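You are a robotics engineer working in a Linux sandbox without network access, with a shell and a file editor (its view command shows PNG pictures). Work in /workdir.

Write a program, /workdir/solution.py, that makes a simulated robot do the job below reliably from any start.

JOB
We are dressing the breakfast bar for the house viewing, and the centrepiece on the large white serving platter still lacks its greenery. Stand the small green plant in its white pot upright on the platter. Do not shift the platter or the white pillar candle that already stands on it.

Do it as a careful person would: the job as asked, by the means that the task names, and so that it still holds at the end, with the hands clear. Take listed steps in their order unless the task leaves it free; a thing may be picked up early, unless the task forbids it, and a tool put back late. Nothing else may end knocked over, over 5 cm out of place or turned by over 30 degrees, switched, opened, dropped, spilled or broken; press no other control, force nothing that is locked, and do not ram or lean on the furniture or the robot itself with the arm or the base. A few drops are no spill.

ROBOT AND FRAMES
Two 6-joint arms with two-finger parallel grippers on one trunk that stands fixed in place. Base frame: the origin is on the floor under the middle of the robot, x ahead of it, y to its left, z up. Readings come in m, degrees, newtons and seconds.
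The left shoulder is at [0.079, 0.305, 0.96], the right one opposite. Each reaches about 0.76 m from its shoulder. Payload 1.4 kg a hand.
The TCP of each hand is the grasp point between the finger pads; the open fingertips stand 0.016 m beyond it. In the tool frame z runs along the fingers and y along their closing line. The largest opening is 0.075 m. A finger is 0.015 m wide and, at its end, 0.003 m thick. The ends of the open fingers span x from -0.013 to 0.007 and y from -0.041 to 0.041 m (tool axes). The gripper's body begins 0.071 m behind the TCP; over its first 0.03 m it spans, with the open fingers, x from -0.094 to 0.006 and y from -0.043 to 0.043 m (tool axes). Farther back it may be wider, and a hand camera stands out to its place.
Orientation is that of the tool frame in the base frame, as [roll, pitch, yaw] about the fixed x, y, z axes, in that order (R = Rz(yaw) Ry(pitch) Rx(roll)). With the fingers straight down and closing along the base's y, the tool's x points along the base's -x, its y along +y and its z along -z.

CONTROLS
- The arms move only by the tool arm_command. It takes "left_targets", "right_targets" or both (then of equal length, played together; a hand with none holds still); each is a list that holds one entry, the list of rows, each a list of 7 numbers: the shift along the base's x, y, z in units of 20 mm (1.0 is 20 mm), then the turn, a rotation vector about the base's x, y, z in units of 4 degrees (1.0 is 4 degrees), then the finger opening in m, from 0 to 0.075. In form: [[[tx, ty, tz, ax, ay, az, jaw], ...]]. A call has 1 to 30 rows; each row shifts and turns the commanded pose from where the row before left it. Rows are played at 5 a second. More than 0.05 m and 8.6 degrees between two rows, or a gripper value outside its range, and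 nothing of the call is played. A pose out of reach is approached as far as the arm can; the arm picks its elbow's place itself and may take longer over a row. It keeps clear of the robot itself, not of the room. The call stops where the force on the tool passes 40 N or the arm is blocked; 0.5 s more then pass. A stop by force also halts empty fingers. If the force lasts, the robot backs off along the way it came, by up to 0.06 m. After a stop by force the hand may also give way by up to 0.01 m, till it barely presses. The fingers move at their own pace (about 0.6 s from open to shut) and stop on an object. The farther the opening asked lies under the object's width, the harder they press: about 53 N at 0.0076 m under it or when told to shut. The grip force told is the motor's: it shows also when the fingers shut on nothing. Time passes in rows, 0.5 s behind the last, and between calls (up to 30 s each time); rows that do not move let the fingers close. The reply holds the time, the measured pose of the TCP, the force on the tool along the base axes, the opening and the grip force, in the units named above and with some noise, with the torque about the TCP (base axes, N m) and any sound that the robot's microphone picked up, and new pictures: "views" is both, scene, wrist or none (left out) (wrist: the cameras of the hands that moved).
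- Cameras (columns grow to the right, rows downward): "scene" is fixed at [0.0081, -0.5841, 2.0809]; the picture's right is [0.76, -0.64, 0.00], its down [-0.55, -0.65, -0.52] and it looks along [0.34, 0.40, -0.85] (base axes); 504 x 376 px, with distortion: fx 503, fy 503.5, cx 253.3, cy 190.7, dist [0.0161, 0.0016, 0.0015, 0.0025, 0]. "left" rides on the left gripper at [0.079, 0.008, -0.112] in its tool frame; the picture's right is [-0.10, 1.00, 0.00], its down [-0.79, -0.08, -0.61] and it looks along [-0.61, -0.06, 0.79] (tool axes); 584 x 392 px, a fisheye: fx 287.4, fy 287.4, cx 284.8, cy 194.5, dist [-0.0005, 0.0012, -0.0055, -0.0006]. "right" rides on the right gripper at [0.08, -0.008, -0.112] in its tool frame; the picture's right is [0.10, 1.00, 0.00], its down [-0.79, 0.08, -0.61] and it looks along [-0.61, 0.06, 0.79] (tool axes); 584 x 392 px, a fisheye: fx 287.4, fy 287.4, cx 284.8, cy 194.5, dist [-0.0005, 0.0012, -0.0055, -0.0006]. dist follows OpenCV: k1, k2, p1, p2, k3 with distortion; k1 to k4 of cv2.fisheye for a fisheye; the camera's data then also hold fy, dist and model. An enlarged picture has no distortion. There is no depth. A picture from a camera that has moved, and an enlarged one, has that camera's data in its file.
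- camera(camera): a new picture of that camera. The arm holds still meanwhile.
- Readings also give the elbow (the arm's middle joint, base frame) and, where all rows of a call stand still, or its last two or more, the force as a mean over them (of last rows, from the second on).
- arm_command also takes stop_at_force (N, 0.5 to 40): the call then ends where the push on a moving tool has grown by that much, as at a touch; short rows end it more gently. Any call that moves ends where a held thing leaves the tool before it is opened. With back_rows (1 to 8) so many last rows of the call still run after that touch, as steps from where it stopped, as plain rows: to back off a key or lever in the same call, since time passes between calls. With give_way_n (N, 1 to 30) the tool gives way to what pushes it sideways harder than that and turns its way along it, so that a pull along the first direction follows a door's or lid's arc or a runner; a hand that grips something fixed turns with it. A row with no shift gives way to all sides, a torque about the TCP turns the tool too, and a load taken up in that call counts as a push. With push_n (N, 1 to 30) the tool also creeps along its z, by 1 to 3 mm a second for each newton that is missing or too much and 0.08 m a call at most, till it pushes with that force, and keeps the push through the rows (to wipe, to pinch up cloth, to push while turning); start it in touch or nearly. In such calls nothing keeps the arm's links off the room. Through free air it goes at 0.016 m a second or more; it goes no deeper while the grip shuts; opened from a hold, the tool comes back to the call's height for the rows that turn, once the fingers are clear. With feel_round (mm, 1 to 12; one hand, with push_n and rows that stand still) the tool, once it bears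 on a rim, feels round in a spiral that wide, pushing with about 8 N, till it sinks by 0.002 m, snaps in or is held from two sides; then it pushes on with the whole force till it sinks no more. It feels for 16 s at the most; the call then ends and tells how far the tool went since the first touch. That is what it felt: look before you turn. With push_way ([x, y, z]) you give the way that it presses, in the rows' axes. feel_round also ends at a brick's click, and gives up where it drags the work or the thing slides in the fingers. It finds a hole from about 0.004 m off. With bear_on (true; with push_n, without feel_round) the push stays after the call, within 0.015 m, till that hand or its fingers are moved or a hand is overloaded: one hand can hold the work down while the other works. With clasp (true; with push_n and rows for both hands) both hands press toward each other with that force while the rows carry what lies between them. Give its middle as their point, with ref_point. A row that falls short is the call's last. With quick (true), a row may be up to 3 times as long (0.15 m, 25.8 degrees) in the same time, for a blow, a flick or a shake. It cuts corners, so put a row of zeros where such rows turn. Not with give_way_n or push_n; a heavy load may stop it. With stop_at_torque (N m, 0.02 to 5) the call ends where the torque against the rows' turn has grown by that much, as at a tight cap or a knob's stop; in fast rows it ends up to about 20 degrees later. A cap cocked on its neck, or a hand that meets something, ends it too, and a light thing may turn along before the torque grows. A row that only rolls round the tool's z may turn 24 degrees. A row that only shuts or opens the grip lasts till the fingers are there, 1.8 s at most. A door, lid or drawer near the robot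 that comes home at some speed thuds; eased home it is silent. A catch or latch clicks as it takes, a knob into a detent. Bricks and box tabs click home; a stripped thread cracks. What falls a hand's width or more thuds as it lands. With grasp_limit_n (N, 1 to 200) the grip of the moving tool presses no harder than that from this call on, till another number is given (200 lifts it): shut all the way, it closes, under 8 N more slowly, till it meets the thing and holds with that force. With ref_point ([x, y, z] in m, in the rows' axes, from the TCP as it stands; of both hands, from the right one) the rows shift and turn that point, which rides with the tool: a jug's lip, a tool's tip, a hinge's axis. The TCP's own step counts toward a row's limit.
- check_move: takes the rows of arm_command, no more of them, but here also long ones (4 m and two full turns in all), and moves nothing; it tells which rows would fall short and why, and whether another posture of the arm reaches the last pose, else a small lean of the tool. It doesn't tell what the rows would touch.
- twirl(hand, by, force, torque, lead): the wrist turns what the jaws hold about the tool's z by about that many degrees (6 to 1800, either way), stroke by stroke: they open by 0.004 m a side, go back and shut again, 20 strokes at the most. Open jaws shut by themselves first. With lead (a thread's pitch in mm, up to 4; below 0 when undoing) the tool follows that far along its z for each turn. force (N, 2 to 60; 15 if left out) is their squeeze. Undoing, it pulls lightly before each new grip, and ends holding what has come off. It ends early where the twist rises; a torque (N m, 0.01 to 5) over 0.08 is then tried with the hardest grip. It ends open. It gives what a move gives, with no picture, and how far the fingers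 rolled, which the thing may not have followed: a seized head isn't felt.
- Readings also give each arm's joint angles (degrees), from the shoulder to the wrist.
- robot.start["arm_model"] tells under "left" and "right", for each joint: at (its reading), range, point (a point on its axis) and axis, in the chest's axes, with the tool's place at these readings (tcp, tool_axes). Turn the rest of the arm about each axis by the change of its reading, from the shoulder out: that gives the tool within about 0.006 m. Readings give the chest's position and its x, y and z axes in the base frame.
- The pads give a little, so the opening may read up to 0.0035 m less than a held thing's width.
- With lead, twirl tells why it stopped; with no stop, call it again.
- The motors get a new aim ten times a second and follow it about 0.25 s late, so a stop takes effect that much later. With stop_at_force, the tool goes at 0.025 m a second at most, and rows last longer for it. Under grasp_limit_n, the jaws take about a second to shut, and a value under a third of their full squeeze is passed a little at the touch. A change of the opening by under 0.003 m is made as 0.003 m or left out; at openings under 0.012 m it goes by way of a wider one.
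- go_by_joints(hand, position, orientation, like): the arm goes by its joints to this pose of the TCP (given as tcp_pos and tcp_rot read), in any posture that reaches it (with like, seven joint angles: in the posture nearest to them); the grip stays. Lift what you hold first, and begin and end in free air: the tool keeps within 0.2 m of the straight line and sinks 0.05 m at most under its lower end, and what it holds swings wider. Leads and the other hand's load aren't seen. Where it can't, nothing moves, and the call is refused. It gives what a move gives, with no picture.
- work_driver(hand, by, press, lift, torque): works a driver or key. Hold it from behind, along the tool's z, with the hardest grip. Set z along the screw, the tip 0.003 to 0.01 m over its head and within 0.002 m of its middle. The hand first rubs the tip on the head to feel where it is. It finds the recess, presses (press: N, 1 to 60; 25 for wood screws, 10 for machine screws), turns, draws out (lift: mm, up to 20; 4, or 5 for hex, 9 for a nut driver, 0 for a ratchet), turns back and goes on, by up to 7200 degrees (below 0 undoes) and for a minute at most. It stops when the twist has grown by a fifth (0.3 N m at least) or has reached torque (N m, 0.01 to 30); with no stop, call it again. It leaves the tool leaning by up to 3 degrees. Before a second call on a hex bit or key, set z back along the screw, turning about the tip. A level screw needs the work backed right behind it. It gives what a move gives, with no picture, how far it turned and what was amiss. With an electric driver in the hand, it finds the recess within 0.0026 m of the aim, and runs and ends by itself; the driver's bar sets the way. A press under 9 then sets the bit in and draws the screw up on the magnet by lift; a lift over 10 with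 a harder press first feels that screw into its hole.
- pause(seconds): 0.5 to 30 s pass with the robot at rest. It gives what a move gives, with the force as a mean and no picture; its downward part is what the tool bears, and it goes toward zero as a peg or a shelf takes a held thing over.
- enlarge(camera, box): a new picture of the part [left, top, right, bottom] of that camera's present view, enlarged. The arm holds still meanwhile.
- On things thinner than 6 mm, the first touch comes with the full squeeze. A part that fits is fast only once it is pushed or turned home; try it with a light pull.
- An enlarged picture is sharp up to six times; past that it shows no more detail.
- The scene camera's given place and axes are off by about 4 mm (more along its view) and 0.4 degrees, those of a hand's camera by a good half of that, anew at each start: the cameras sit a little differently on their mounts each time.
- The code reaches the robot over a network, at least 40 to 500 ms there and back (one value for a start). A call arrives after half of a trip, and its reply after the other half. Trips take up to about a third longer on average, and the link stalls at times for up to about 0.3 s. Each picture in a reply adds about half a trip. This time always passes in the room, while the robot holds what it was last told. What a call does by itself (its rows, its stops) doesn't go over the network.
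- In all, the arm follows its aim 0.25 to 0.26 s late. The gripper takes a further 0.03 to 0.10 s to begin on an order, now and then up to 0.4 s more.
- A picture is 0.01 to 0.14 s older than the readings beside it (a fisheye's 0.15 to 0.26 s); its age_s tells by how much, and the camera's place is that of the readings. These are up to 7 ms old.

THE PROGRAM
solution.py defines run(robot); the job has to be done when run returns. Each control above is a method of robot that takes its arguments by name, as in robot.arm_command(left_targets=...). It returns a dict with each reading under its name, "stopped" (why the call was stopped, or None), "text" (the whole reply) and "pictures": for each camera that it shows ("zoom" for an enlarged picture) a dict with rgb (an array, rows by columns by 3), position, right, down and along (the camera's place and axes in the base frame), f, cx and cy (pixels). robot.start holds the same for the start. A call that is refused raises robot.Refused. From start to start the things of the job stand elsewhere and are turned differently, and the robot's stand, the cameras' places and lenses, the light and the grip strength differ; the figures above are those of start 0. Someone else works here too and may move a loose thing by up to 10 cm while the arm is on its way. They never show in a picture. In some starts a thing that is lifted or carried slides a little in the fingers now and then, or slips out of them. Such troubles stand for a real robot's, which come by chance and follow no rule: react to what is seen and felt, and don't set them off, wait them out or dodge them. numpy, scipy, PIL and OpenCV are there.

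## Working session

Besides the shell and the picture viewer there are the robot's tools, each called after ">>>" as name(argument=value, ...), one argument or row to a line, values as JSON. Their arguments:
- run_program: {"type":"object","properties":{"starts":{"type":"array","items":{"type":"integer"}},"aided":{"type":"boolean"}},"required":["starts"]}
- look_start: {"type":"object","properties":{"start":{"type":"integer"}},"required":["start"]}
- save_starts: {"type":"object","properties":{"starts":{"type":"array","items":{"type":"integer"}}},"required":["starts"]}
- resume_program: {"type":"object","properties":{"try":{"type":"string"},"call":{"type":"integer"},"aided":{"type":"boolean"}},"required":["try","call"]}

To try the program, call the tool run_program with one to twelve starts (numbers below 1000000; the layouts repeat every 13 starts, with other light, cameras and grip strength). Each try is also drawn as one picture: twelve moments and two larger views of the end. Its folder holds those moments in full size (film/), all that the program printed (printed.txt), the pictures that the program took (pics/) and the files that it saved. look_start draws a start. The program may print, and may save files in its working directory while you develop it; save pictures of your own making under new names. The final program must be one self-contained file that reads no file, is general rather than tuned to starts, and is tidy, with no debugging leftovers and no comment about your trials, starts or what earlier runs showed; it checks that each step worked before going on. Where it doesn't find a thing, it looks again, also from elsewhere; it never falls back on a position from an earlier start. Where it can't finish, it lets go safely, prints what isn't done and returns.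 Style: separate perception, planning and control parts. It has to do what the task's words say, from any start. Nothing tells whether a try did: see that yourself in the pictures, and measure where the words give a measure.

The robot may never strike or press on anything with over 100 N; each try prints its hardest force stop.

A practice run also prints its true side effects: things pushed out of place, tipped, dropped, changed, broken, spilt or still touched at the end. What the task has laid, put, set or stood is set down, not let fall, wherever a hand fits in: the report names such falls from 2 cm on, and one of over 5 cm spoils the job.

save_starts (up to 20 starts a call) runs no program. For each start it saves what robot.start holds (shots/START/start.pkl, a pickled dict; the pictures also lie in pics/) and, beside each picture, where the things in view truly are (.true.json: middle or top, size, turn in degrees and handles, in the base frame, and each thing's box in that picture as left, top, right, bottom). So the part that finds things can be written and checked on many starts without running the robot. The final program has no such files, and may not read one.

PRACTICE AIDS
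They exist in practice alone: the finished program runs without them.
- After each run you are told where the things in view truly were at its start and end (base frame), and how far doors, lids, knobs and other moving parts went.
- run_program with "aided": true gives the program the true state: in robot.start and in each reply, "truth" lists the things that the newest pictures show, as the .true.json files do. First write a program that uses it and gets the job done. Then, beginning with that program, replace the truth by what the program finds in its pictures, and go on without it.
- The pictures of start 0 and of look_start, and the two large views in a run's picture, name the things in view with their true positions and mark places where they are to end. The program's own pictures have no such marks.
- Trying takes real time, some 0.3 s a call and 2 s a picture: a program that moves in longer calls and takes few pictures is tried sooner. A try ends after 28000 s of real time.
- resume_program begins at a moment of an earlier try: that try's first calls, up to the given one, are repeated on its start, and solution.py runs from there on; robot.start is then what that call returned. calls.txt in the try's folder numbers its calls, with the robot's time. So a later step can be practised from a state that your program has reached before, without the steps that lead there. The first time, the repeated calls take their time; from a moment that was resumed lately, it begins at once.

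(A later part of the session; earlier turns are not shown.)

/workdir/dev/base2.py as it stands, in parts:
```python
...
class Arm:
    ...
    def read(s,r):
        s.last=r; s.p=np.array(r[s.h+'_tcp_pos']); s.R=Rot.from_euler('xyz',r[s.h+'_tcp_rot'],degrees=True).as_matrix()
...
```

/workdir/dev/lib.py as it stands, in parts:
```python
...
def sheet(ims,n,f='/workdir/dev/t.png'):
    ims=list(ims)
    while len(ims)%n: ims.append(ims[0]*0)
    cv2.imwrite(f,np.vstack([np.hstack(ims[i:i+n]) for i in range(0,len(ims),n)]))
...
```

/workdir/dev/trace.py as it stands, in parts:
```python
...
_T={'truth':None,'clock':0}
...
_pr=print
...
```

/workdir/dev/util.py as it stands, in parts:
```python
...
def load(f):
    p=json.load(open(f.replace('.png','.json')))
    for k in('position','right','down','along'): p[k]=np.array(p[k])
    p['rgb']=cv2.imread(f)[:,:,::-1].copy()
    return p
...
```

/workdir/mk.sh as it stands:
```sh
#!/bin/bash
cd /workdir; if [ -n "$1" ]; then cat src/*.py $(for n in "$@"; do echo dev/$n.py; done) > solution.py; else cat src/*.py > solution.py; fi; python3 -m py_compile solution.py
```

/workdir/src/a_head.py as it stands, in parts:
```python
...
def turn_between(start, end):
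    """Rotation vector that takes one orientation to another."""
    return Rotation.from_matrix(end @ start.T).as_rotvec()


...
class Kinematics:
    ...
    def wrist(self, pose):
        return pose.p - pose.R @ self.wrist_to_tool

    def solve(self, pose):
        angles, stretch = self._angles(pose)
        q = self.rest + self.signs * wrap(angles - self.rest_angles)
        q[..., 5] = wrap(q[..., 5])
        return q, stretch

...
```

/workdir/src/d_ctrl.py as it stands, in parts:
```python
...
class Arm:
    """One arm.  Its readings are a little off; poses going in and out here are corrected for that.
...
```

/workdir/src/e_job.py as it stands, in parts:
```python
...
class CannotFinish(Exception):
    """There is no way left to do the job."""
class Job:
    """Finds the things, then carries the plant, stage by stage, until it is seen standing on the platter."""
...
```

>>> run_program(
  starts=[8,100,101,102,103,104,105,106,107,108,109,110],
  aided=true,
)

```text
start 8: the program ran to its end; ended at 57 s after 36 calls; force stops 0; side effects: none; picture: runs/021_start8/film.png
truly, at the start (base frame, m): small pot plant middle [0.481, 0.025, 0.955], turned -147.0 degrees; serving platter middle [0.57, -0.22, 0.912], turned -90.0 degrees; pillar candle middle [0.57, -0.268, 0.964], turned -90.0 degrees; coaster middle [0.66, 0.26, 0.903], turned -90.0 degrees; teaspoon middle [0.715, 0.41, 0.907], turned -82.0 degrees; tealight middle [0.66, 0.14, 0.908], turned -90.0 degrees
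truly, at the end (base frame, m): small pot plant middle [0.549, -0.171, 0.96], turned -162.0 degrees; serving platter middle [0.57, -0.22, 0.912], turned -90.0 degrees; pillar candle middle [0.57, -0.268, 0.964], turned -90.0 degrees; coaster middle [0.66, 0.26, 0.903], turned -90.0 degrees; teaspoon middle [0.715, 0.41, 0.907], turned -82.0 degrees; tealight middle [0.66, 0.14, 0.908], turned -90.0 degrees
Done: the plant stands on the platter.

start 100: the program ran to its end; ended at 62 s after 36 calls; force stops 0; side effects: none; picture: runs/021_start100/film.png
truly, at the start (base frame, m): small pot plant middle [0.472, 0.019, 0.955], turned -92.0 degrees; serving platter middle [0.57, -0.27, 0.912], turned -90.0 degrees; pillar candle middle [0.57, -0.318, 0.964], turned -90.0 degrees; coaster middle [0.66, 0.21, 0.903], turned -90.0 degrees; teaspoon middle [0.715, 0.36, 0.907], turned -82.0 degrees; bar cupboard left door middle [0.388, 0.544, 0.492], turned to 0.0 degrees (shut 0.0, open 92.0)
truly, at the end (base frame, m): small pot plant middle [0.554, -0.232, 0.96], turned -125.0 degrees; serving platter middle [0.57, -0.27, 0.912], turned -90.0 degrees; pillar candle middle [0.57, -0.318, 0.964], turned -90.0 degrees; coaster middle [0.66, 0.21, 0.903], turned -90.0 degrees; teaspoon middle [0.715, 0.36, 0.907], turned -82.0 degrees; bar cupboard left door middle [0.388, 0.544, 0.492], turned to 0.0 degrees (shut 0.0, open 92.0)
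truly, parts that move: bar cupboard left door turns from 0 (shut) to 92 (open) degrees: 0 at the start, 0 to 0 on the way, 0 at the end
Done: the plant stands on the platter.

start 101: the program ran to its end; ended at 89 s after 49 calls; force stops 0; side effects: none; picture: runs/021_start101/film.png
truly, at the start (base frame, m): small pot plant middle [0.433, 0.135, 0.955], turned 95.0 degrees; serving platter middle [0.57, -0.12, 0.912], turned -90.0 degrees; pillar candle middle [0.57, -0.168, 0.964], turned -90.0 degrees; coaster middle [0.66, 0.36, 0.903], turned -90.0 degrees; tealight middle [0.66, 0.24, 0.908], turned -90.0 degrees; bar cupboard right door middle [0.388, 0.244, 0.492], turned to 0.0 degrees (shut 0.0, open 92.0); teaspoon middle [0.715, 0.51, 0.907], turned -82.0 degrees
truly, at the end (base frame, m): small pot plant middle [0.433, 0.135, 0.955], turned 95.0 degrees; serving platter middle [0.57, -0.12, 0.912], turned -90.0 degrees; pillar candle middle [0.57, -0.168, 0.964], turned -90.0 degrees; coaster middle [0.66, 0.36, 0.903], turned -90.0 degrees; tealight middle [0.66, 0.24, 0.908], turned -90.0 degrees; bar cupboard right door middle [0.388, 0.244, 0.492], turned to 0.0 degrees (shut 0.0, open 92.0); teaspoon middle [0.715, 0.51, 0.907], turned -82.0 degrees
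truly, parts that move: bar cupboard right door turns from 0 (shut) to 92 (open) degrees: 0 at the start, 0 to 0 on the way, 0 at the end
Trying again: the right hand did not get where it was sent.
Trying again: the right hand did not get where it was sent.
Trying again: the right hand did not get where it was sent.
Trying again: the right hand did not get where it was sent.
Trying again: the right hand did not get where it was sent.
Trying again: the right hand did not get where it was sent.
Trying again: the right hand did not get where it was sent.
Trying again: the right hand did not get where it was sent.
Trying again: the right hand did not get where it was sent.
Trying again: the right hand did not get where it was sent.
Not done: the plant does not stand on the platter, because the plant could not be brought there.

start 102: the program ran to its end; ended at 140 s after 63 calls; force stops 0; side effects: none; picture: runs/021_start102/film.png
truly, at the start (base frame, m): small pot plant middle [0.515, 0.202, 0.955], turned -106.0 degrees; serving platter middle [0.57, -0.17, 0.912], turned -90.0 degrees; pillar candle middle [0.57, -0.218, 0.964], turned -90.0 degrees; coaster middle [0.66, 0.31, 0.903], turned -90.0 degrees; tealight middle [0.66, 0.19, 0.908], turned -90.0 degrees; teaspoon middle [0.715, 0.46, 0.907], turned -82.0 degrees; bar cupboard right door middle [0.388, 0.194, 0.492], turned to 0.0 degrees (shut 0.0, open 92.0)
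truly, at the end (base frame, m): small pot plant middle [0.558, -0.126, 0.96], turned -151.0 degrees; serving platter middle [0.57, -0.17, 0.912], turned -90.0 degrees; pillar candle middle [0.57, -0.218, 0.964], turned -90.0 degrees; coaster middle [0.66, 0.31, 0.903], turned -90.0 degrees; tealight middle [0.66, 0.19, 0.908], turned -90.0 degrees
truly, parts that move: bar cupboard right door turns from 0 (shut) to 92 (open) degrees: 0 at the start, 0 to 0 on the way, 0 at the end
Done: the plant stands on the platter.

start 103: the program ran to its end; ended at 64 s after 34 calls; force stops 0; side effects: none; picture: runs/021_start103/film.png
truly, at the start (base frame, m): small pot plant middle [0.542, 0.068, 0.955], turned -18.0 degrees; serving platter middle [0.57, -0.27, 0.912], turned -90.0 degrees; pillar candle middle [0.57, -0.318, 0.964], turned -90.0 degrees; coaster middle [0.66, 0.21, 0.903], turned -90.0 degrees; teaspoon middle [0.715, 0.36, 0.907], turned -82.0 degrees; bar cupboard left door middle [0.388, 0.544, 0.492], turned to 0.0 degrees (shut 0.0, open 92.0)
truly, at the end (base frame, m): small pot plant middle [0.566, -0.221, 0.96], turned -58.0 degrees; serving platter middle [0.57, -0.27, 0.912], turned -90.0 degrees; pillar candle middle [0.57, -0.318, 0.964], turned -90.0 degrees; coaster middle [0.66, 0.21, 0.903], turned -90.0 degrees; teaspoon middle [0.715, 0.36, 0.907], turned -82.0 degrees; bar cupboard left door middle [0.388, 0.544, 0.492], turned to 0.0 degrees (shut 0.0, open 92.0)
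truly, parts that move: bar cupboard left door turns from 0 (shut) to 92 (open) degrees: 0 at the start, 0 to 0 on the way, 0 at the end
Done: the plant stands on the platter.

start 104: the program ran to its end; ended at 124 s after 61 calls; force stops 0; side effects: none; picture: runs/021_start104/film.png
truly, at the start (base frame, m): small pot plant middle [0.641, 0.074, 0.955], turned 164.0 degrees; serving platter middle [0.57, -0.17, 0.912], turned -90.0 degrees; pillar candle middle [0.57, -0.218, 0.964], turned -90.0 degrees; coaster middle [0.66, 0.31, 0.903], turned -90.0 degrees; tealight middle [0.66, 0.19, 0.908], turned -90.0 degrees; teaspoon middle [0.715, 0.46, 0.907], turned -82.0 degrees; bar cupboard right door middle [0.388, 0.194, 0.492], turned to 0.0 degrees (shut 0.0, open 92.0)
truly, at the end (base frame, m): small pot plant middle [0.541, -0.116, 0.96], turned 109.0 degrees; serving platter middle [0.57, -0.17, 0.912], turned -90.0 degrees; pillar candle middle [0.57, -0.218, 0.964], turned -90.0 degrees; coaster middle [0.66, 0.31, 0.903], turned -90.0 degrees; tealight middle [0.66, 0.189, 0.908], turned -90.0 degrees
truly, parts that move: bar cupboard right door turns from 0 (shut) to 92 (open) degrees: 0 at the start, 0 to 0 on the way, 0 at the end
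Done: the plant stands on the platter.

start 105: the program ran to its end; ended at 62 s after 37 calls; force stops 0; side effects: none; picture: runs/021_start105/film.png
truly, at the start (base frame, m): small pot plant middle [0.669, 0.183, 0.955], turned -171.0 degrees; serving platter middle [0.57, -0.07, 0.912], turned -90.0 degrees; pillar candle middle [0.57, -0.118, 0.964], turned -90.0 degrees; coaster middle [0.66, 0.41, 0.903], turned -90.0 degrees; tealight middle [0.66, 0.29, 0.908], turned -90.0 degrees; bar cupboard right door middle [0.388, 0.294, 0.492], turned to 0.0 degrees (shut 0.0, open 92.0)
truly, at the end (base frame, m): small pot plant middle [0.533, -0.032, 0.96], turned 163.0 degrees; serving platter middle [0.57, -0.07, 0.912], turned -90.0 degrees; pillar candle middle [0.57, -0.118, 0.964], turned -90.0 degrees; coaster middle [0.66, 0.41, 0.903], turned -90.0 degrees; tealight middle [0.66, 0.29, 0.908], turned -90.0 degrees
truly, parts that move: bar cupboard right door turns from 0 (shut) to 92 (open) degrees: 0 at the start, 0 to 0 on the way, 0 at the end
Done: the plant stands on the platter.

start 106: the program ran to its end; ended at 55 s after 35 calls; force stops 0; side effects: none; picture: runs/021_start106/film.png
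truly, at the start (base frame, m): small pot plant middle [0.42, 0.138, 0.955], turned -64.0 degrees; serving platter middle [0.52, -0.12, 0.912], turned -90.0 degrees; pillar candle middle [0.52, -0.168, 0.964], turned -90.0 degrees; tealight middle [0.61, 0.24, 0.908], turned -90.0 degrees; coaster middle [0.61, 0.36, 0.903], turned -90.0 degrees; teaspoon middle [0.665, 0.51, 0.907], turned -82.0 degrees
truly, at the end (base frame, m): small pot plant middle [0.511, -0.082, 0.96], turned -58.0 degrees; serving platter middle [0.52, -0.12, 0.912], turned -90.0 degrees; pillar candle middle [0.52, -0.168, 0.964], turned -90.0 degrees; tealight middle [0.61, 0.24, 0.908], turned -90.0 degrees; coaster middle [0.61, 0.36, 0.903], turned -90.0 degrees; teaspoon middle [0.665, 0.51, 0.907], turned -82.0 degrees
Done: the plant stands on the platter.

start 107: the program ran to its end; ended at 59 s after 34 calls; force stops 0; side effects: none; picture: runs/021_start107/film.png
truly, at the start (base frame, m): small pot plant middle [0.443, 0.053, 0.955], turned -173.0 degrees; serving platter middle [0.57, -0.22, 0.912], turned -90.0 degrees; pillar candle middle [0.57, -0.268, 0.964], turned -90.0 degrees; coaster middle [0.66, 0.26, 0.903], turned -90.0 degrees; teaspoon middle [0.715, 0.41, 0.907], turned -82.0 degrees; tealight middle [0.66, 0.14, 0.908], turned -90.0 degrees
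truly, at the end (base frame, m): small pot plant middle [0.541, -0.178, 0.96], turned 157.0 degrees; serving platter middle [0.57, -0.22, 0.912], turned -90.0 degrees; pillar candle middle [0.57, -0.268, 0.964], turned -90.0 degrees; coaster middle [0.66, 0.26, 0.903], turned -90.0 degrees; teaspoon middle [0.715, 0.41, 0.907], turned -82.0 degrees; tealight middle [0.66, 0.14, 0.908], turned -90.0 degrees
Done: the plant stands on the platter.

start 108: the program ran to its end; ended at 111 s after 55 calls; force stops 0; side effects: none; picture: runs/021_start108/film.png
truly, at the start (base frame, m): small pot plant middle [0.488, 0.301, 0.955], turned -138.0 degrees; serving platter middle [0.57, -0.07, 0.912], turned -90.0 degrees; pillar candle middle [0.57, -0.118, 0.964], turned -90.0 degrees; coaster middle [0.66, 0.41, 0.903], turned -90.0 degrees; bar cupboard left door middle [0.388, 0.744, 0.492], turned to 0.0 degrees (shut 0.0, open 92.0)
truly, at the end (base frame, m): small pot plant middle [0.543, -0.014, 0.96], turned 119.0 degrees; serving platter middle [0.57, -0.07, 0.912], turned -90.0 degrees; pillar candle middle [0.57, -0.118, 0.964], turned -90.0 degrees; coaster middle [0.66, 0.41, 0.903], turned -90.0 degrees
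truly, parts that move: bar cupboard left door turns from 0 (shut) to 92 (open) degrees: 0 at the start, 0 to 0 on the way, 0 at the end
Trying again: stopped in row 21 (left hand): the held thing left the tool; the commanded pose is now the measured one.
Done: the plant stands on the platter.

start 109: the program ran to its end; ended at 150 s after 77 calls; force stops 0; side effects: pot plant tipped; picture: runs/021_start109/film.png
truly, at the start (base frame, m): small pot plant middle [0.479, 0.115, 0.955], turned 0.0 degrees; serving platter middle [0.57, -0.17, 0.912], turned -90.0 degrees; pillar candle middle [0.57, -0.218, 0.964], turned -90.0 degrees; coaster middle [0.66, 0.31, 0.903], turned -90.0 degrees; tealight middle [0.66, 0.19, 0.908], turned -90.0 degrees; teaspoon middle [0.715, 0.46, 0.907], turned -82.0 degrees; bar cupboard right door middle [0.388, 0.194, 0.492], turned to 0.0 degrees (shut 0.0, open 92.0)
truly, at the end (base frame, m): small pot plant middle [0.584, -0.129, 0.94], turned -1.0 degrees; serving platter middle [0.57, -0.169, 0.912], turned -92.0 degrees; pillar candle middle [0.569, -0.217, 0.964], turned -92.0 degrees; coaster middle [0.66, 0.31, 0.903], turned -90.0 degrees; tealight middle [0.66, 0.19, 0.908], turned -90.0 degrees
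truly, parts that move: bar cupboard right door turns from 0 (shut) to 92 (open) degrees: 0 at the start, 0 to 0 on the way, 0 at the end
Trying again: the plant has moved.
Trying again: the plant has moved.
Not done: the plant does not stand on the platter, because the plant is out of reach.

start 110: the program ran to its end; ended at 81 s after 47 calls; force stops 0; side effects: none; picture: runs/021_start110/film.png
truly, at the start (base frame, m): small pot plant middle [0.548, 0.048, 0.955], turned 170.0 degrees; serving platter middle [0.52, -0.22, 0.912], turned -90.0 degrees; pillar candle middle [0.52, -0.268, 0.964], turned -90.0 degrees; coaster middle [0.61, 0.26, 0.903], turned -90.0 degrees; tealight middle [0.61, 0.14, 0.908], turned -90.0 degrees; teaspoon middle [0.665, 0.41, 0.907], turned -82.0 degrees
truly, at the end (base frame, m): small pot plant middle [0.485, -0.159, 0.96], turned 111.0 degrees; serving platter middle [0.52, -0.22, 0.912], turned -90.0 degrees; pillar candle middle [0.52, -0.268, 0.964], turned -90.0 degrees; coaster middle [0.61, 0.26, 0.903], turned -90.0 degrees; tealight middle [0.61, 0.14, 0.908], turned -90.0 degrees; teaspoon middle [0.665, 0.41, 0.907], turned -82.0 degrees
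Trying again: the plant is not where it was seen.
Done: the plant stands on the platter.
```

```bash
cd /workdir; for s in 101 109 108 110; do echo "=== $s"; grep -v "learn\|sight_platter\|sight_candle\|trinkets" runs/021_start$s/trace.txt | cut -c1-170 | head -64; done; cat runs/021_start101/calls.txt | head -20
```

```text
=== 101
  4   0s sight_plant 0.57 0.96 n32 (433 121) tilt 0/94 | true 434 127 z0 yaw 95 tilt 0
  5   0s pick r lean 49 h 38 s 4 hd -12 roll 0 slack 8 cost 9.3 (433 121) tilt 0/94
  8  21s >>> Trying again: the right hand did not get where it was sent.
 10  21s sight_plant 0.40 0.67 n32 (450 54) tilt 72/68 | true 434 127 z0 yaw 95 tilt 0
 12  21s sight_plant 0.55 0.92 n32 (430 128) tilt 0/6 | true 434 127 z0 yaw 95 tilt 0
 12  21s pick r lean 49 h 38 s 4 hd -12 roll 0 slack 9 cost 8.1 (430 128) tilt 0/6
 13  28s >>> Trying again: the right hand did not get where it was sent.
 15  28s sight_plant 0.39 0.58 n32 (440 77) tilt 73/62 | true 434 127 z0 yaw 95 tilt 0
 17  28s sight_plant 0.64 0.94 n32 (425 123) tilt 0/-91 | true 434 127 z0 yaw 95 tilt 0
 17  28s pick r lean 49 h 38 s 4 hd -12 roll -0 slack 10 cost 8.2 (425 123) tilt 0/-91
 18  36s >>> Trying again: the right hand did not get where it was sent.
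 20  36s sight_plant 0.45 0.89 n32 (433 121) tilt 0/-150 | true 434 127 z0 yaw 95 tilt 0
 20  36s pick r lean 49 h 38 s 4 hd -12 roll -0 slack 8 cost 8.3 (433 121) tilt 0/-150
 21  40s >>> Trying again: the right hand did not get where it was sent.
 23  40s sight_plant 0.38 0.52 n32 (429 80) tilt 73/63 | true 434 127 z0 yaw 95 tilt 0
 25  40s sight_plant 0.65 0.94 n32 (426 120) tilt 0/-86 | true 434 127 z0 yaw 95 tilt 0
 25  40s pick r lean 49 h 38 s 4 hd -12 roll -0 slack 9 cost 8.2 (426 120) tilt 0/-86
 26  47s >>> Trying again: the right hand did not get where it was sent.
 28  47s sight_plant 0.46 0.89 n32 (433 121) tilt 0/-120 | true 434 127 z0 yaw 95 tilt 0
 28  47s pick r lean 49 h 38 s 4 hd -12 roll -0 slack 8 cost 8.3 (433 121) tilt 0/-120
 29  52s >>> Trying again: the right hand did not get where it was sent.
 31  52s sight_plant 0.36 0.53 n32 (439 79) tilt 73/62 | true 434 127 z0 yaw 95 tilt 0
 33  52s sight_plant 0.64 0.96 n32 (427 121) tilt 0/-86 | true 434 127 z0 yaw 95 tilt 0
 33  52s pick r lean 49 h 38 s 4 hd -12 roll -0 slack 9 cost 8.2 (427 121) tilt 0/-86
 34  58s >>> Trying again: the right hand did not get where it was sent.
 36  58s sight_plant 0.39 0.47 n32 (445 68) tilt 73/64 | true 434 127 z0 yaw 95 tilt 0
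 38  58s sight_plant 0.62 0.96 n32 (425 124) tilt 0/-100 | true 434 127 z0 yaw 95 tilt 0
 38  58s pick r lean 49 h 38 s 4 hd -12 roll -0 slack 10 cost 8.2 (425 124) tilt 0/-100
 39  65s >>> Trying again: the right hand did not get where it was sent.
 41  65s sight_plant 0.40 0.82 n32 (433 120) tilt 0/-16 | true 434 127 z0 yaw 95 tilt 0
 43  65s sight_plant 0.65 0.92 n32 (424 122) tilt 0/-84 | true 434 127 z0 yaw 95 tilt 0
 43  65s pick r lean 49 h 38 s 4 hd -12 roll -0 slack 10 cost 8.2 (424 122) tilt 0/-84
 44  72s >>> Trying again: the right hand did not get where it was sent.
 46  72s sight_plant 0.44 0.83 n32 (433 121) tilt 0/-157 | true 434 127 z0 yaw 95 tilt 0
 46  72s pick r lean 49 h 38 s 4 hd -12 roll -0 slack 8 cost 8.3 (433 121) tilt 0/-157
 47  76s >>> Trying again: the right hand did not get where it was sent.
 47  76s >>> Not done: the plant does not stand on the platter, because the plant could not be brought there.
=== 109
  4   0s sight_plant 0.52 0.68 n32 (479 112) tilt 0/42 | true 471 115 z0 yaw 0 tilt 0
  5   0s pick r lean 49 h 38 s 4 hd -10 roll -5 slack 8 cost 10.8 (479 112) tilt 0/42
 10  21s sight_plant 0.61 0.86 n1 (476 111) tilt 0/-91 | true 471 115 z0 yaw 0 tilt 0
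 10  21s pick r lean 49 h 38 s 4 hd -10 roll -5 slack 10 cost 9.6 (476 111) tilt 0/-91
 13  23s sight_plant 0.53 0.83 n1 (476 110) tilt 0/-131 | true 471 115 z0 yaw 0 tilt 0
 13  23s pick r lean 49 h 38 s 4 hd -10 roll -5 slack 11 cost 9.4 (476 110) tilt 0/-131
 15  28s crown_offset [-1.5  1.2 -0. ] | true 471 115 z0 yaw 0 tilt 0
 17  31s settle miss [ 1.1  0.9 -1.1] 0.4 F [ 0. -1. -1.]
 18  33s set_jaw gap 51.3
 19  33s crown_offset [5.1 3.7 0.4] | true 471 111 z0 yaw 3 tilt 0
 19  33s update gap 51.3
 19  33s put [lean 46 h 37 s 7] r lean 49 h 39 s 5 hd -44 roll 4 slack 12 cost 2.0 (558 -113) tilt 0/0
 22  38s crown_offset None | true 571 -82 z5 yaw 26 tilt 79
 22  38s update gap 51.7
 22  38s put [lean 46 h 37 s 7] r lean 49 h 39 s 5 hd -44 roll 4 slack 12 cost 2.0 (558 -113) tilt 0/0
 25  41s crown_offset None | true 579 -128 z-6 yaw 30 tilt 81
 25  41s update gap 50.6
 25  41s put [lean 46 h 37 s 7] r lean 49 h 39 s 5 hd -44 roll 4 slack 12 cost 1.8 (558 -113) tilt 0/0
 29  49s settle miss [1.3 0.2 3.7] 1.1 F [1. 3. 4.]
 30  49s release  | true 582 -131 z-15 yaw 0 tilt 65
 31  50s set_jaw gap 57.4
 32  52s set_jaw gap 74.9
 37  66s crown_offset [28.3 17.4  0.8] | true 584 -129 z-15 yaw -1 tilt 65
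 39  66s sight_plant 0.62 0.97 n32 (586 -133) tilt 71/-39 | true 584 -129 z-15 yaw -1 tilt 65
 39  66s pick l lean -150 h 30 s 0 hd -43 roll -4 slack 3 cost 30.3 (586 -133) tilt 71/-39
 44  81s sight_plant 0.43 0.92 n5 (579 -138) tilt 70/-38 | true 584 -129 z-15 yaw -1 tilt 65
 44  81s pick l lean -150 h 30 s -0 hd -42 roll -4 slack 7 cost 28.8 (579 -138) tilt 70/-38
 47  84s sight_plant 0.42 0.92 n5 (578 -137) tilt 69/-38 | true 584 -129 z-15 yaw -1 tilt 65
 47  84s pick l lean -150 h 30 s 0 hd -42 roll -4 slack 8 cost 28.2 (578 -137) tilt 69/-38
 49  89s crown_offset None | true 584 -129 z-15 yaw -1 tilt 65
 49  89s >>> Trying again: the plant has moved.
 50  89s release  | true 584 -129 z-15 yaw -1 tilt 65
 51  91s set_jaw gap 75.0
 55  95s sight_plant 0.35 0.52 n32 (811 -309) tilt 163/118 | true 584 -129 z-15 yaw -1 tilt 65
 59 108s sight_plant 0.61 0.96 n32 (586 -133) tilt 71/-39 | true 584 -129 z-15 yaw -1 tilt 65
 59 108s pick l lean -150 h 30 s -0 hd -60 roll -13 slack 4 cost 30.4 (586 -133) tilt 71/-39
 64 122s sight_plant 0.55 0.94 n5 (581 -136) tilt 70/-39 | true 584 -129 z-15 yaw -1 tilt 65
 64 122s pick l lean -150 h 30 s 0 hd -60 roll -13 slack 7 cost 29.3 (581 -136) tilt 70/-39
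 67 125s sight_plant 0.51 0.95 n5 (581 -136) tilt 70/-39 | true 584 -129 z-15 yaw -1 tilt 65
 67 125s pick l lean -150 h 30 s 0 hd -60 roll -13 slack 7 cost 28.9 (581 -136) tilt 70/-39
 69 130s crown_offset None | true 584 -129 z-15 yaw -1 tilt 65
 69 130s >>> Trying again: the plant has moved.
 70 130s release  | true 584 -129 z-15 yaw -1 tilt 65
 71 132s set_jaw gap 75.0
 75 136s sight_plant 0.46 0.89 n32 (792 -368) tilt 177/150 | true 584 -129 z-15 yaw -1 tilt 65
 75 136s pick none
 75 136s >>> Not done: the plant does not stand on the platter, because the plant is out of reach.
=== 108
  4   0s sight_plant 0.55 0.90 n32 (482 305) tilt 0/20 | true 494 306 z0 yaw -138 tilt 0
  5   0s pick l lean 49 h 38 s 4 hd -72 roll 0 slack 26 cost 9.0 (482 305) tilt 0/20
 10  20s sight_plant 0.64 0.86 n1 (484 306) tilt 0/-19 | true 494 306 z0 yaw -138 tilt 0
 10  20s pick l lean 49 h 38 s 4 hd -68 roll 0 slack 24 cost 8.8 (484 306) tilt 0/-19
 13  23s sight_plant 0.62 0.89 n1 (485 305) tilt 0/-12 | true 494 306 z0 yaw -138 tilt 0
 13  23s pick l lean 49 h 38 s 4 hd -68 roll 0 slack 24 cost 8.1 (485 305) tilt 0/-12
 15  28s crown_offset [-3.8  3.9  0. ] | true 494 306 z0 yaw -138 tilt 0
 16  30s settle miss [ 1.2 -0.1  0.8] 0.3 F [ 3.  2. -0.]
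 17  32s set_jaw gap 54.5
 18  32s crown_offset [-3.7 -5.4 -0. ] | true 491 301 z2 yaw -144 tilt 7
 18  32s update gap 54.5
 18  32s put [lean 44 h 39 s 8] l lean 47 h 41 s 6 hd -88 roll -4 slack 4 cost 3.0 (553 -18) tilt 0/0
 19  39s >>> Trying again: stopped in row 21 (left hand): the held thing left the tool; the commanded pose is now the measured one.
 20  39s release  | true 560 110 z-9 yaw -170 tilt 107
 21  42s set_jaw gap 75.0
 24  46s sight_plant 0.80 0.90 n32 (567 140) tilt 75/-90 | true 569 141 z-20 yaw 173 tilt 76
 24  46s pick l lean 40 h 47 s 4 hd 46 roll -23 slack 11 cost 18.9 (567 140) tilt 75/-90
 28  56s sight_plant 0.88 0.86 n5 (566 143) tilt 77/-93 | true 569 141 z-20 yaw 173 tilt 76
 28  56s pick l lean 40 h 47 s 4 hd 46 roll -22 slack 16 cost 18.5 (566 143) tilt 77/-93
 31  60s sight_plant 0.74 0.90 n5 (566 142) tilt 77/-93 | true 569 141 z-20 yaw 173 tilt 76
 31  60s pick l lean 40 h 47 s 4 hd 49 roll -22 slack 12 cost 19.0 (566 142) tilt 77/-93
 33  66s crown_offset [-8.5  1.2  3.3] | true 569 141 z-20 yaw 173 tilt 76
 36  72s settle miss [5.2 0.  3.4] 1.6 F [-2.  1.  2.]
 37  74s set_jaw gap 54.5
 38  74s crown_offset [-3.9  1.   1.2] | true 563 135 z-20 yaw 171 tilt 77
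 38  74s update gap 54.5
 38  74s put [lean 37 h 45 s 5] l lean 43 h 48 s 0 hd -88 roll -4 slack 5 cost 3.6 (553 -18) tilt 0/0
 42  82s crown_offset [-2.5  7.4  0.4] | true 546 5 z33 yaw 131 tilt 5
 42  82s update gap 54.5
 42  82s put [lean 38 h 45 s 5] l lean 44 h 48 s -0 hd -88 roll -4 slack 5 cost 3.6 (546 -19) tilt 0/0
 45  85s crown_offset [-2.5  6.6  0.5] | true 548 -27 z19 yaw 132 tilt 7
 45  85s update gap 54.5
 45  85s put [lean 38 h 45 s 4] l lean 44 h 48 s -0 hd -88 roll -4 slack 4 cost 3.2 (546 -19) tilt 0/0
 47  89s settle miss [-1.7  0.5 -0.4] 0.6 F [ 7. -1. -2.]
 48  89s release  | true 550 -32 z8 yaw 132 tilt 8
 49  91s set_jaw gap 61.4
 50  93s set_jaw gap 75.0
 55 110s crown_offset [-13.1   2.1   0. ] | true 547 -21 z5 yaw 119 tilt 0
 55 110s >>> Done: the plant stands on the platter.
=== 110
  4   0s sight_plant 0.75 0.95 n32 (561 48) tilt 0/-141 | true 556 47 z0 yaw 170 tilt 0
  5   0s pick r lean 46 h 42 s 4 hd -19 roll -5 slack 3 cost 11.9 (561 48) tilt 0/-141
 11  22s sight_plant 0.36 0.69 n1 (560 47) tilt 0/-144 | true 556 47 z0 yaw 170 tilt 0
 11  22s pick r lean 46 h 42 s 4 hd -19 roll -5 slack 5 cost 10.5 (560 47) tilt 0/-144
 14  25s sight_plant 0.31 0.61 n1 (560 46) tilt 0/-143 | true 556 47 z0 yaw 170 tilt 0
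 14  25s >>> Trying again: the plant is not where it was seen.
 16  25s sight_plant 0.74 0.95 n32 (561 48) tilt 0/-122 | true 556 47 z0 yaw 170 tilt 0
 16  25s pick r lean 46 h 42 s 4 hd -19 roll -5 slack 5 cost 12.3 (561 48) tilt 0/-122
 19  31s sight_plant 0.39 0.66 n1 (561 48) tilt 0/-112 | true 556 47 z0 yaw 170 tilt 0
 19  31s pick r lean 46 h 42 s 4 hd -19 roll -5 slack 5 cost 12.3 (561 48) tilt 0/-112
 22  34s sight_plant 0.35 0.76 n1 (561 47) tilt 0/-116 | true 556 47 z0 yaw 170 tilt 0
 22  34s pick r lean 46 h 42 s 4 hd -19 roll -5 slack 5 cost 12.2 (561 47) tilt 0/-116
 24  39s crown_offset [-10.5   0.3  -0. ] | true 556 47 z0 yaw 170 tilt 0
 27  45s settle miss [-1.8 -2.8  8.6] 0.3 F [-2. -2.  1.]
 28  47s set_jaw gap 52.7
 29  47s crown_offset [3.5 1.7 0.3] | true 562 37 z2 yaw 155 tilt 6
 29  47s update gap 52.7
 29  47s put [lean 37 h 50 s 10] r lean 40 h 52 s 8 hd -48 roll 0 slack 21 cost 1.0 (505 -168) tilt 0/0
 32  52s crown_offset [-5.6  8.5  0.6] | true 497 -139 z43 yaw 131 tilt 6
 32  52s update gap 52.7
 32  52s put [lean 37 h 50 s 10] r lean 40 h 52 s 7 hd -48 roll 0 slack 22 cost 0.6 (505 -168) tilt 0/0
 35  55s crown_offset [-5.   8.6  0.7] | true 505 -175 z31 yaw 130 tilt 6
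 35  55s update gap 52.7
 35  55s put [lean 37 h 50 s 10] r lean 40 h 52 s 7 hd -48 roll 0 slack 22 cost 0.5 (505 -168) tilt 0/0
 39  62s settle miss [0.1 0.1 5.1] 0.9 F [0. 2. 1.]
 40  62s release  | true 505 -177 z13 yaw 129 tilt 7
 41  64s set_jaw gap 59.7
 42  66s set_jaw gap 74.7
 47  81s crown_offset [-12.4  12.2   0.7] | true 488 -166 z5 yaw 111 tilt 0
 47  81s >>> Done: the plant stands on the platter.
1 0.2 s camera
2 0.9 s enlarge
3 1.5 s camera
4 2.1 s enlarge
5 3.6 s camera
6 9.7 s arm_command
7 16.6 s arm_command
8 21.2 s arm_command
9 21.6 s camera
10 22.1 s enlarge
11 23.6 s camera
12 24.2 s enlarge
13 28.4 s arm_command
14 28.7 s camera
15 29.2 s enlarge
16 30.8 s camera
17 31.3 s enlarge
18 35.5 s arm_command
19 35.8 s camera
20 36.3 s enlarge
```

View /workdir/runs/021_start101/film.png

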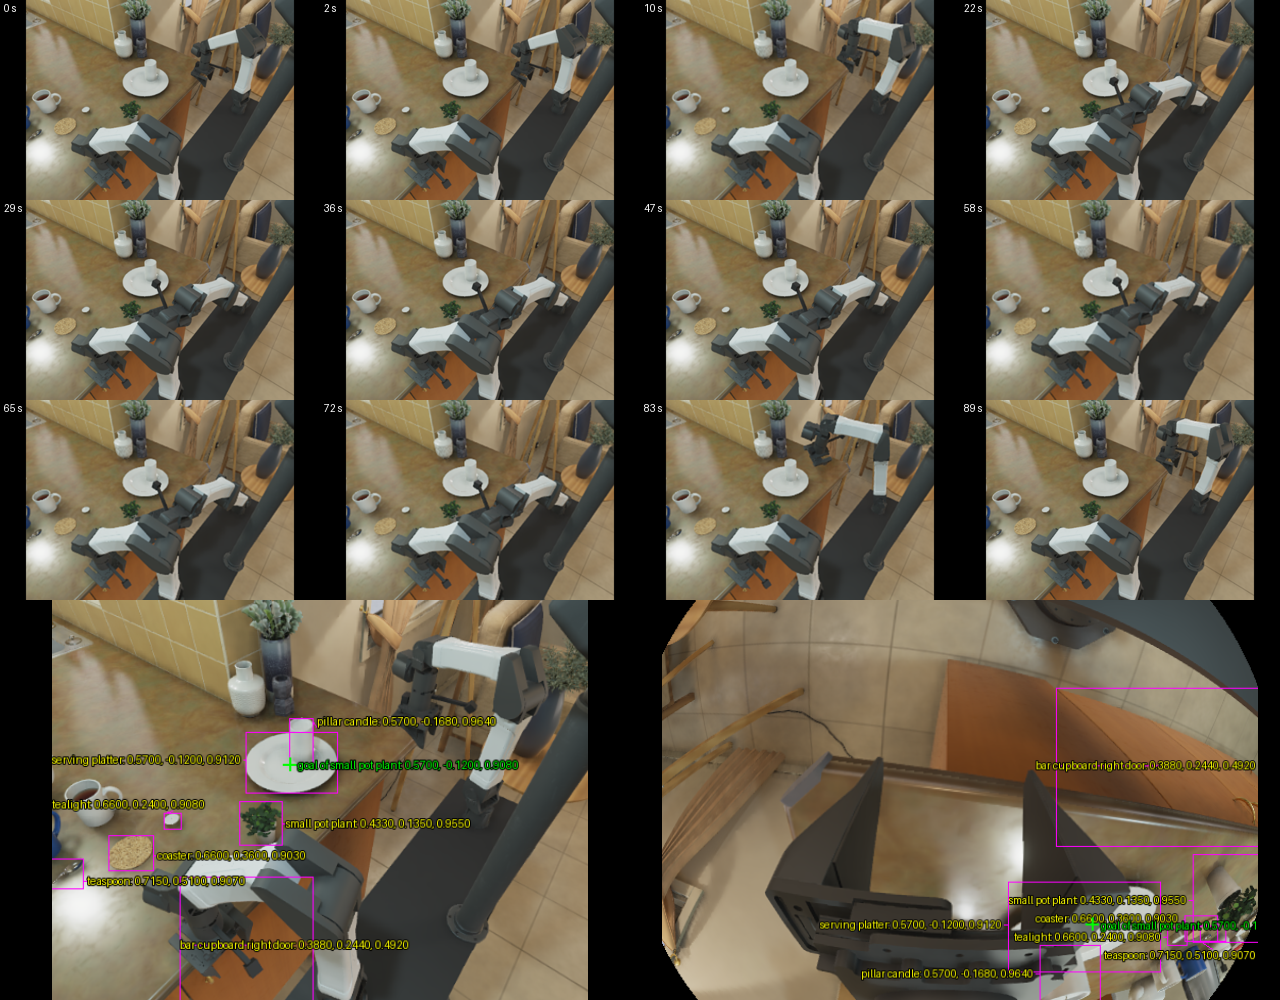

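```bash
cd /workdir && cat > dev/why.py <<'EOF'
_op=Arm._play
def _pp(a,aims,**k):
    try: _op(a,aims,**k)
    except Setback:
        _pr(_T['r']['text']); _pr('aim',np.round(aims[-1].p*1000),np.degrees(a.kinematics.solve(aims[-1])[0]),'got',np.round(a.reading.p*1000),np.degrees(a.joints),'wrist',a.kinematics.wrist(aims[-1])*1000)
        d=aims[-1].p-a.reading.p; sp=np.degrees(turn_between(a.reading.R,aims[-1].R))
        _pr(a.robot.check_move(**{a.hand+'_targets':[[[*map(float,d/.02),*map(float,sp/4),.075]]]})['text'])
        raise CannotFinish('x')
Arm._play=_pp
Job.let_go=Job.park=lambda *a,**k:None
EOF
./mk.sh trace why
```

```text
(no output)
```

>>> run_program(
  starts=[101],
  aided=true,
)

```text
start 101: the program ran to its end; ended at 21 s after 9 calls; force stops 0; side effects: none; picture: runs/022_start101/film.png
truly, at the start (base frame, m): small pot plant middle [0.433, 0.135, 0.955], turned 95.0 degrees; serving platter middle [0.57, -0.12, 0.912], turned -90.0 degrees; pillar candle middle [0.57, -0.168, 0.964], turned -90.0 degrees; coaster middle [0.66, 0.36, 0.903], turned -90.0 degrees; tealight middle [0.66, 0.24, 0.908], turned -90.0 degrees; bar cupboard right door middle [0.388, 0.244, 0.492], turned to 0.0 degrees (shut 0.0, open 92.0); teaspoon middle [0.715, 0.51, 0.907], turned -82.0 degrees
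truly, at the end (base frame, m): small pot plant middle [0.433, 0.135, 0.955], turned 95.0 degrees; serving platter middle [0.57, -0.12, 0.912], turned -90.0 degrees; pillar candle middle [0.57, -0.168, 0.964], turned -90.0 degrees; coaster middle [0.66, 0.36, 0.903], turned -90.0 degrees; tealight middle [0.66, 0.24, 0.908], turned -90.0 degrees; bar cupboard right door middle [0.388, 0.244, 0.492], turned to 0.0 degrees (shut 0.0, open 92.0); teaspoon middle [0.715, 0.51, 0.907], turned -82.0 degrees
truly, parts that move: bar cupboard right door turns from 0 (shut) to 92 (open) degrees: 0 at the start, 0 to 0 on the way, 0 at the end
clock: 20.7
left_tcp_pos: [0.2917, 0.3769, 0.8844]
left_tcp_rot: [-179.9, 0.0, 179.5]
left_force: [2.0, -0.6, -0.1]
left_ft_torque: [0.01, 0.01, -0.01]
left_finger_gap: 0.075
left_grasp_force: 0.0
left_joint angles: [-15.6, 7.3, 0.0, 119.1, 53.7, 89.9, -16.0]
left_elbow: [0.1118, 0.3142, 1.2219]
right_tcp_pos: [0.3187, 0.1624, 1.0875]
right_tcp_rot: [-151.5, -36.1, -32.6]
right_force: [0.6, 2.0, 1.2]
right_ft_torque: [-0.04, 0.09, -0.02]
right_finger_gap: 0.075
right_grasp_force: 0.0
right_joint angles: [76.2, 53.5, 0.0, 18.8, 85.9, 130.1, -88.6]
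right_elbow: [0.1151, -0.074, 1.1171]
right hand out of reach, approached as far as the arm can: row 19 (row 19: the arm would meet the other arm; short by 0.017 m and 3.0 degrees)
right joints allow a turn about the tool's z of: [0.0, -20.0]
chest position: [-0.0001, 0.0001, 0.96]
chest axes: [[1.0, 0.0, 0.0], [0.0, 1.0, 0.0], [0.0, 0.0, 1.0]]
aim [ 309.  188. 1013.] [ 78.1  64.2  15.5  86.5 131.4 -90.4] got [ 319.  162. 1088.] [ 76.1  52.4  21.1  84.6 130.1 -88.8] wrist [ 163.9  195.  1106.2]
every row is in reach
Not done: the plant does not stand on the platter, because x.
```

```bash
cd /workdir && cat > dev/held.py <<'EOF'
exec(open('/workdir/dev/lib.py').read())
def dumps(d):
    out=[]
    try:
        with open(d+'/dump.pkl','rb') as f:
            while True: out.append(pickle.load(f))
    except (EOFError,FileNotFoundError): pass
    return out
def episodes(pat='/workdir/runs/02*'):
    eps=[]
    for d in sorted(glob.glob(pat)):
        D=dumps(d); last=None
        for e in D:
            if e['kind']=='crown': last=e
            if e['kind']=='load': eps.append(dict(name=os.path.basename(d),ref=last,load=e,held=[]))
            if e['kind']=='held': eps[-1]['held'].append(e)
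    return eps
EOF
cat > dev/t13.py <<'EOF'
exec(open('/workdir/dev/held.py').read())
ims=[]
for ep in episodes():
    seen=set()
    for h in ep['held']:
        t=h['truth']['tilt'] if h['truth'] else -1
        if t>25 and h['gap']>.03 and round(t/8) not in seen:
            seen.add(round(t/8)); im=np.ascontiguousarray(h['view']['rgb'][:,:,::-1]); cv2.putText(im,'%s %d tilt %d gap %.1f'%(ep['name'],h['n'],t,h['gap']*1000),(3,14),0,.5,(0,255,255),1); ims.append(im)
sheet(ims,3)
EOF
python3 dev/t13.py
```

```text
(no output)
```

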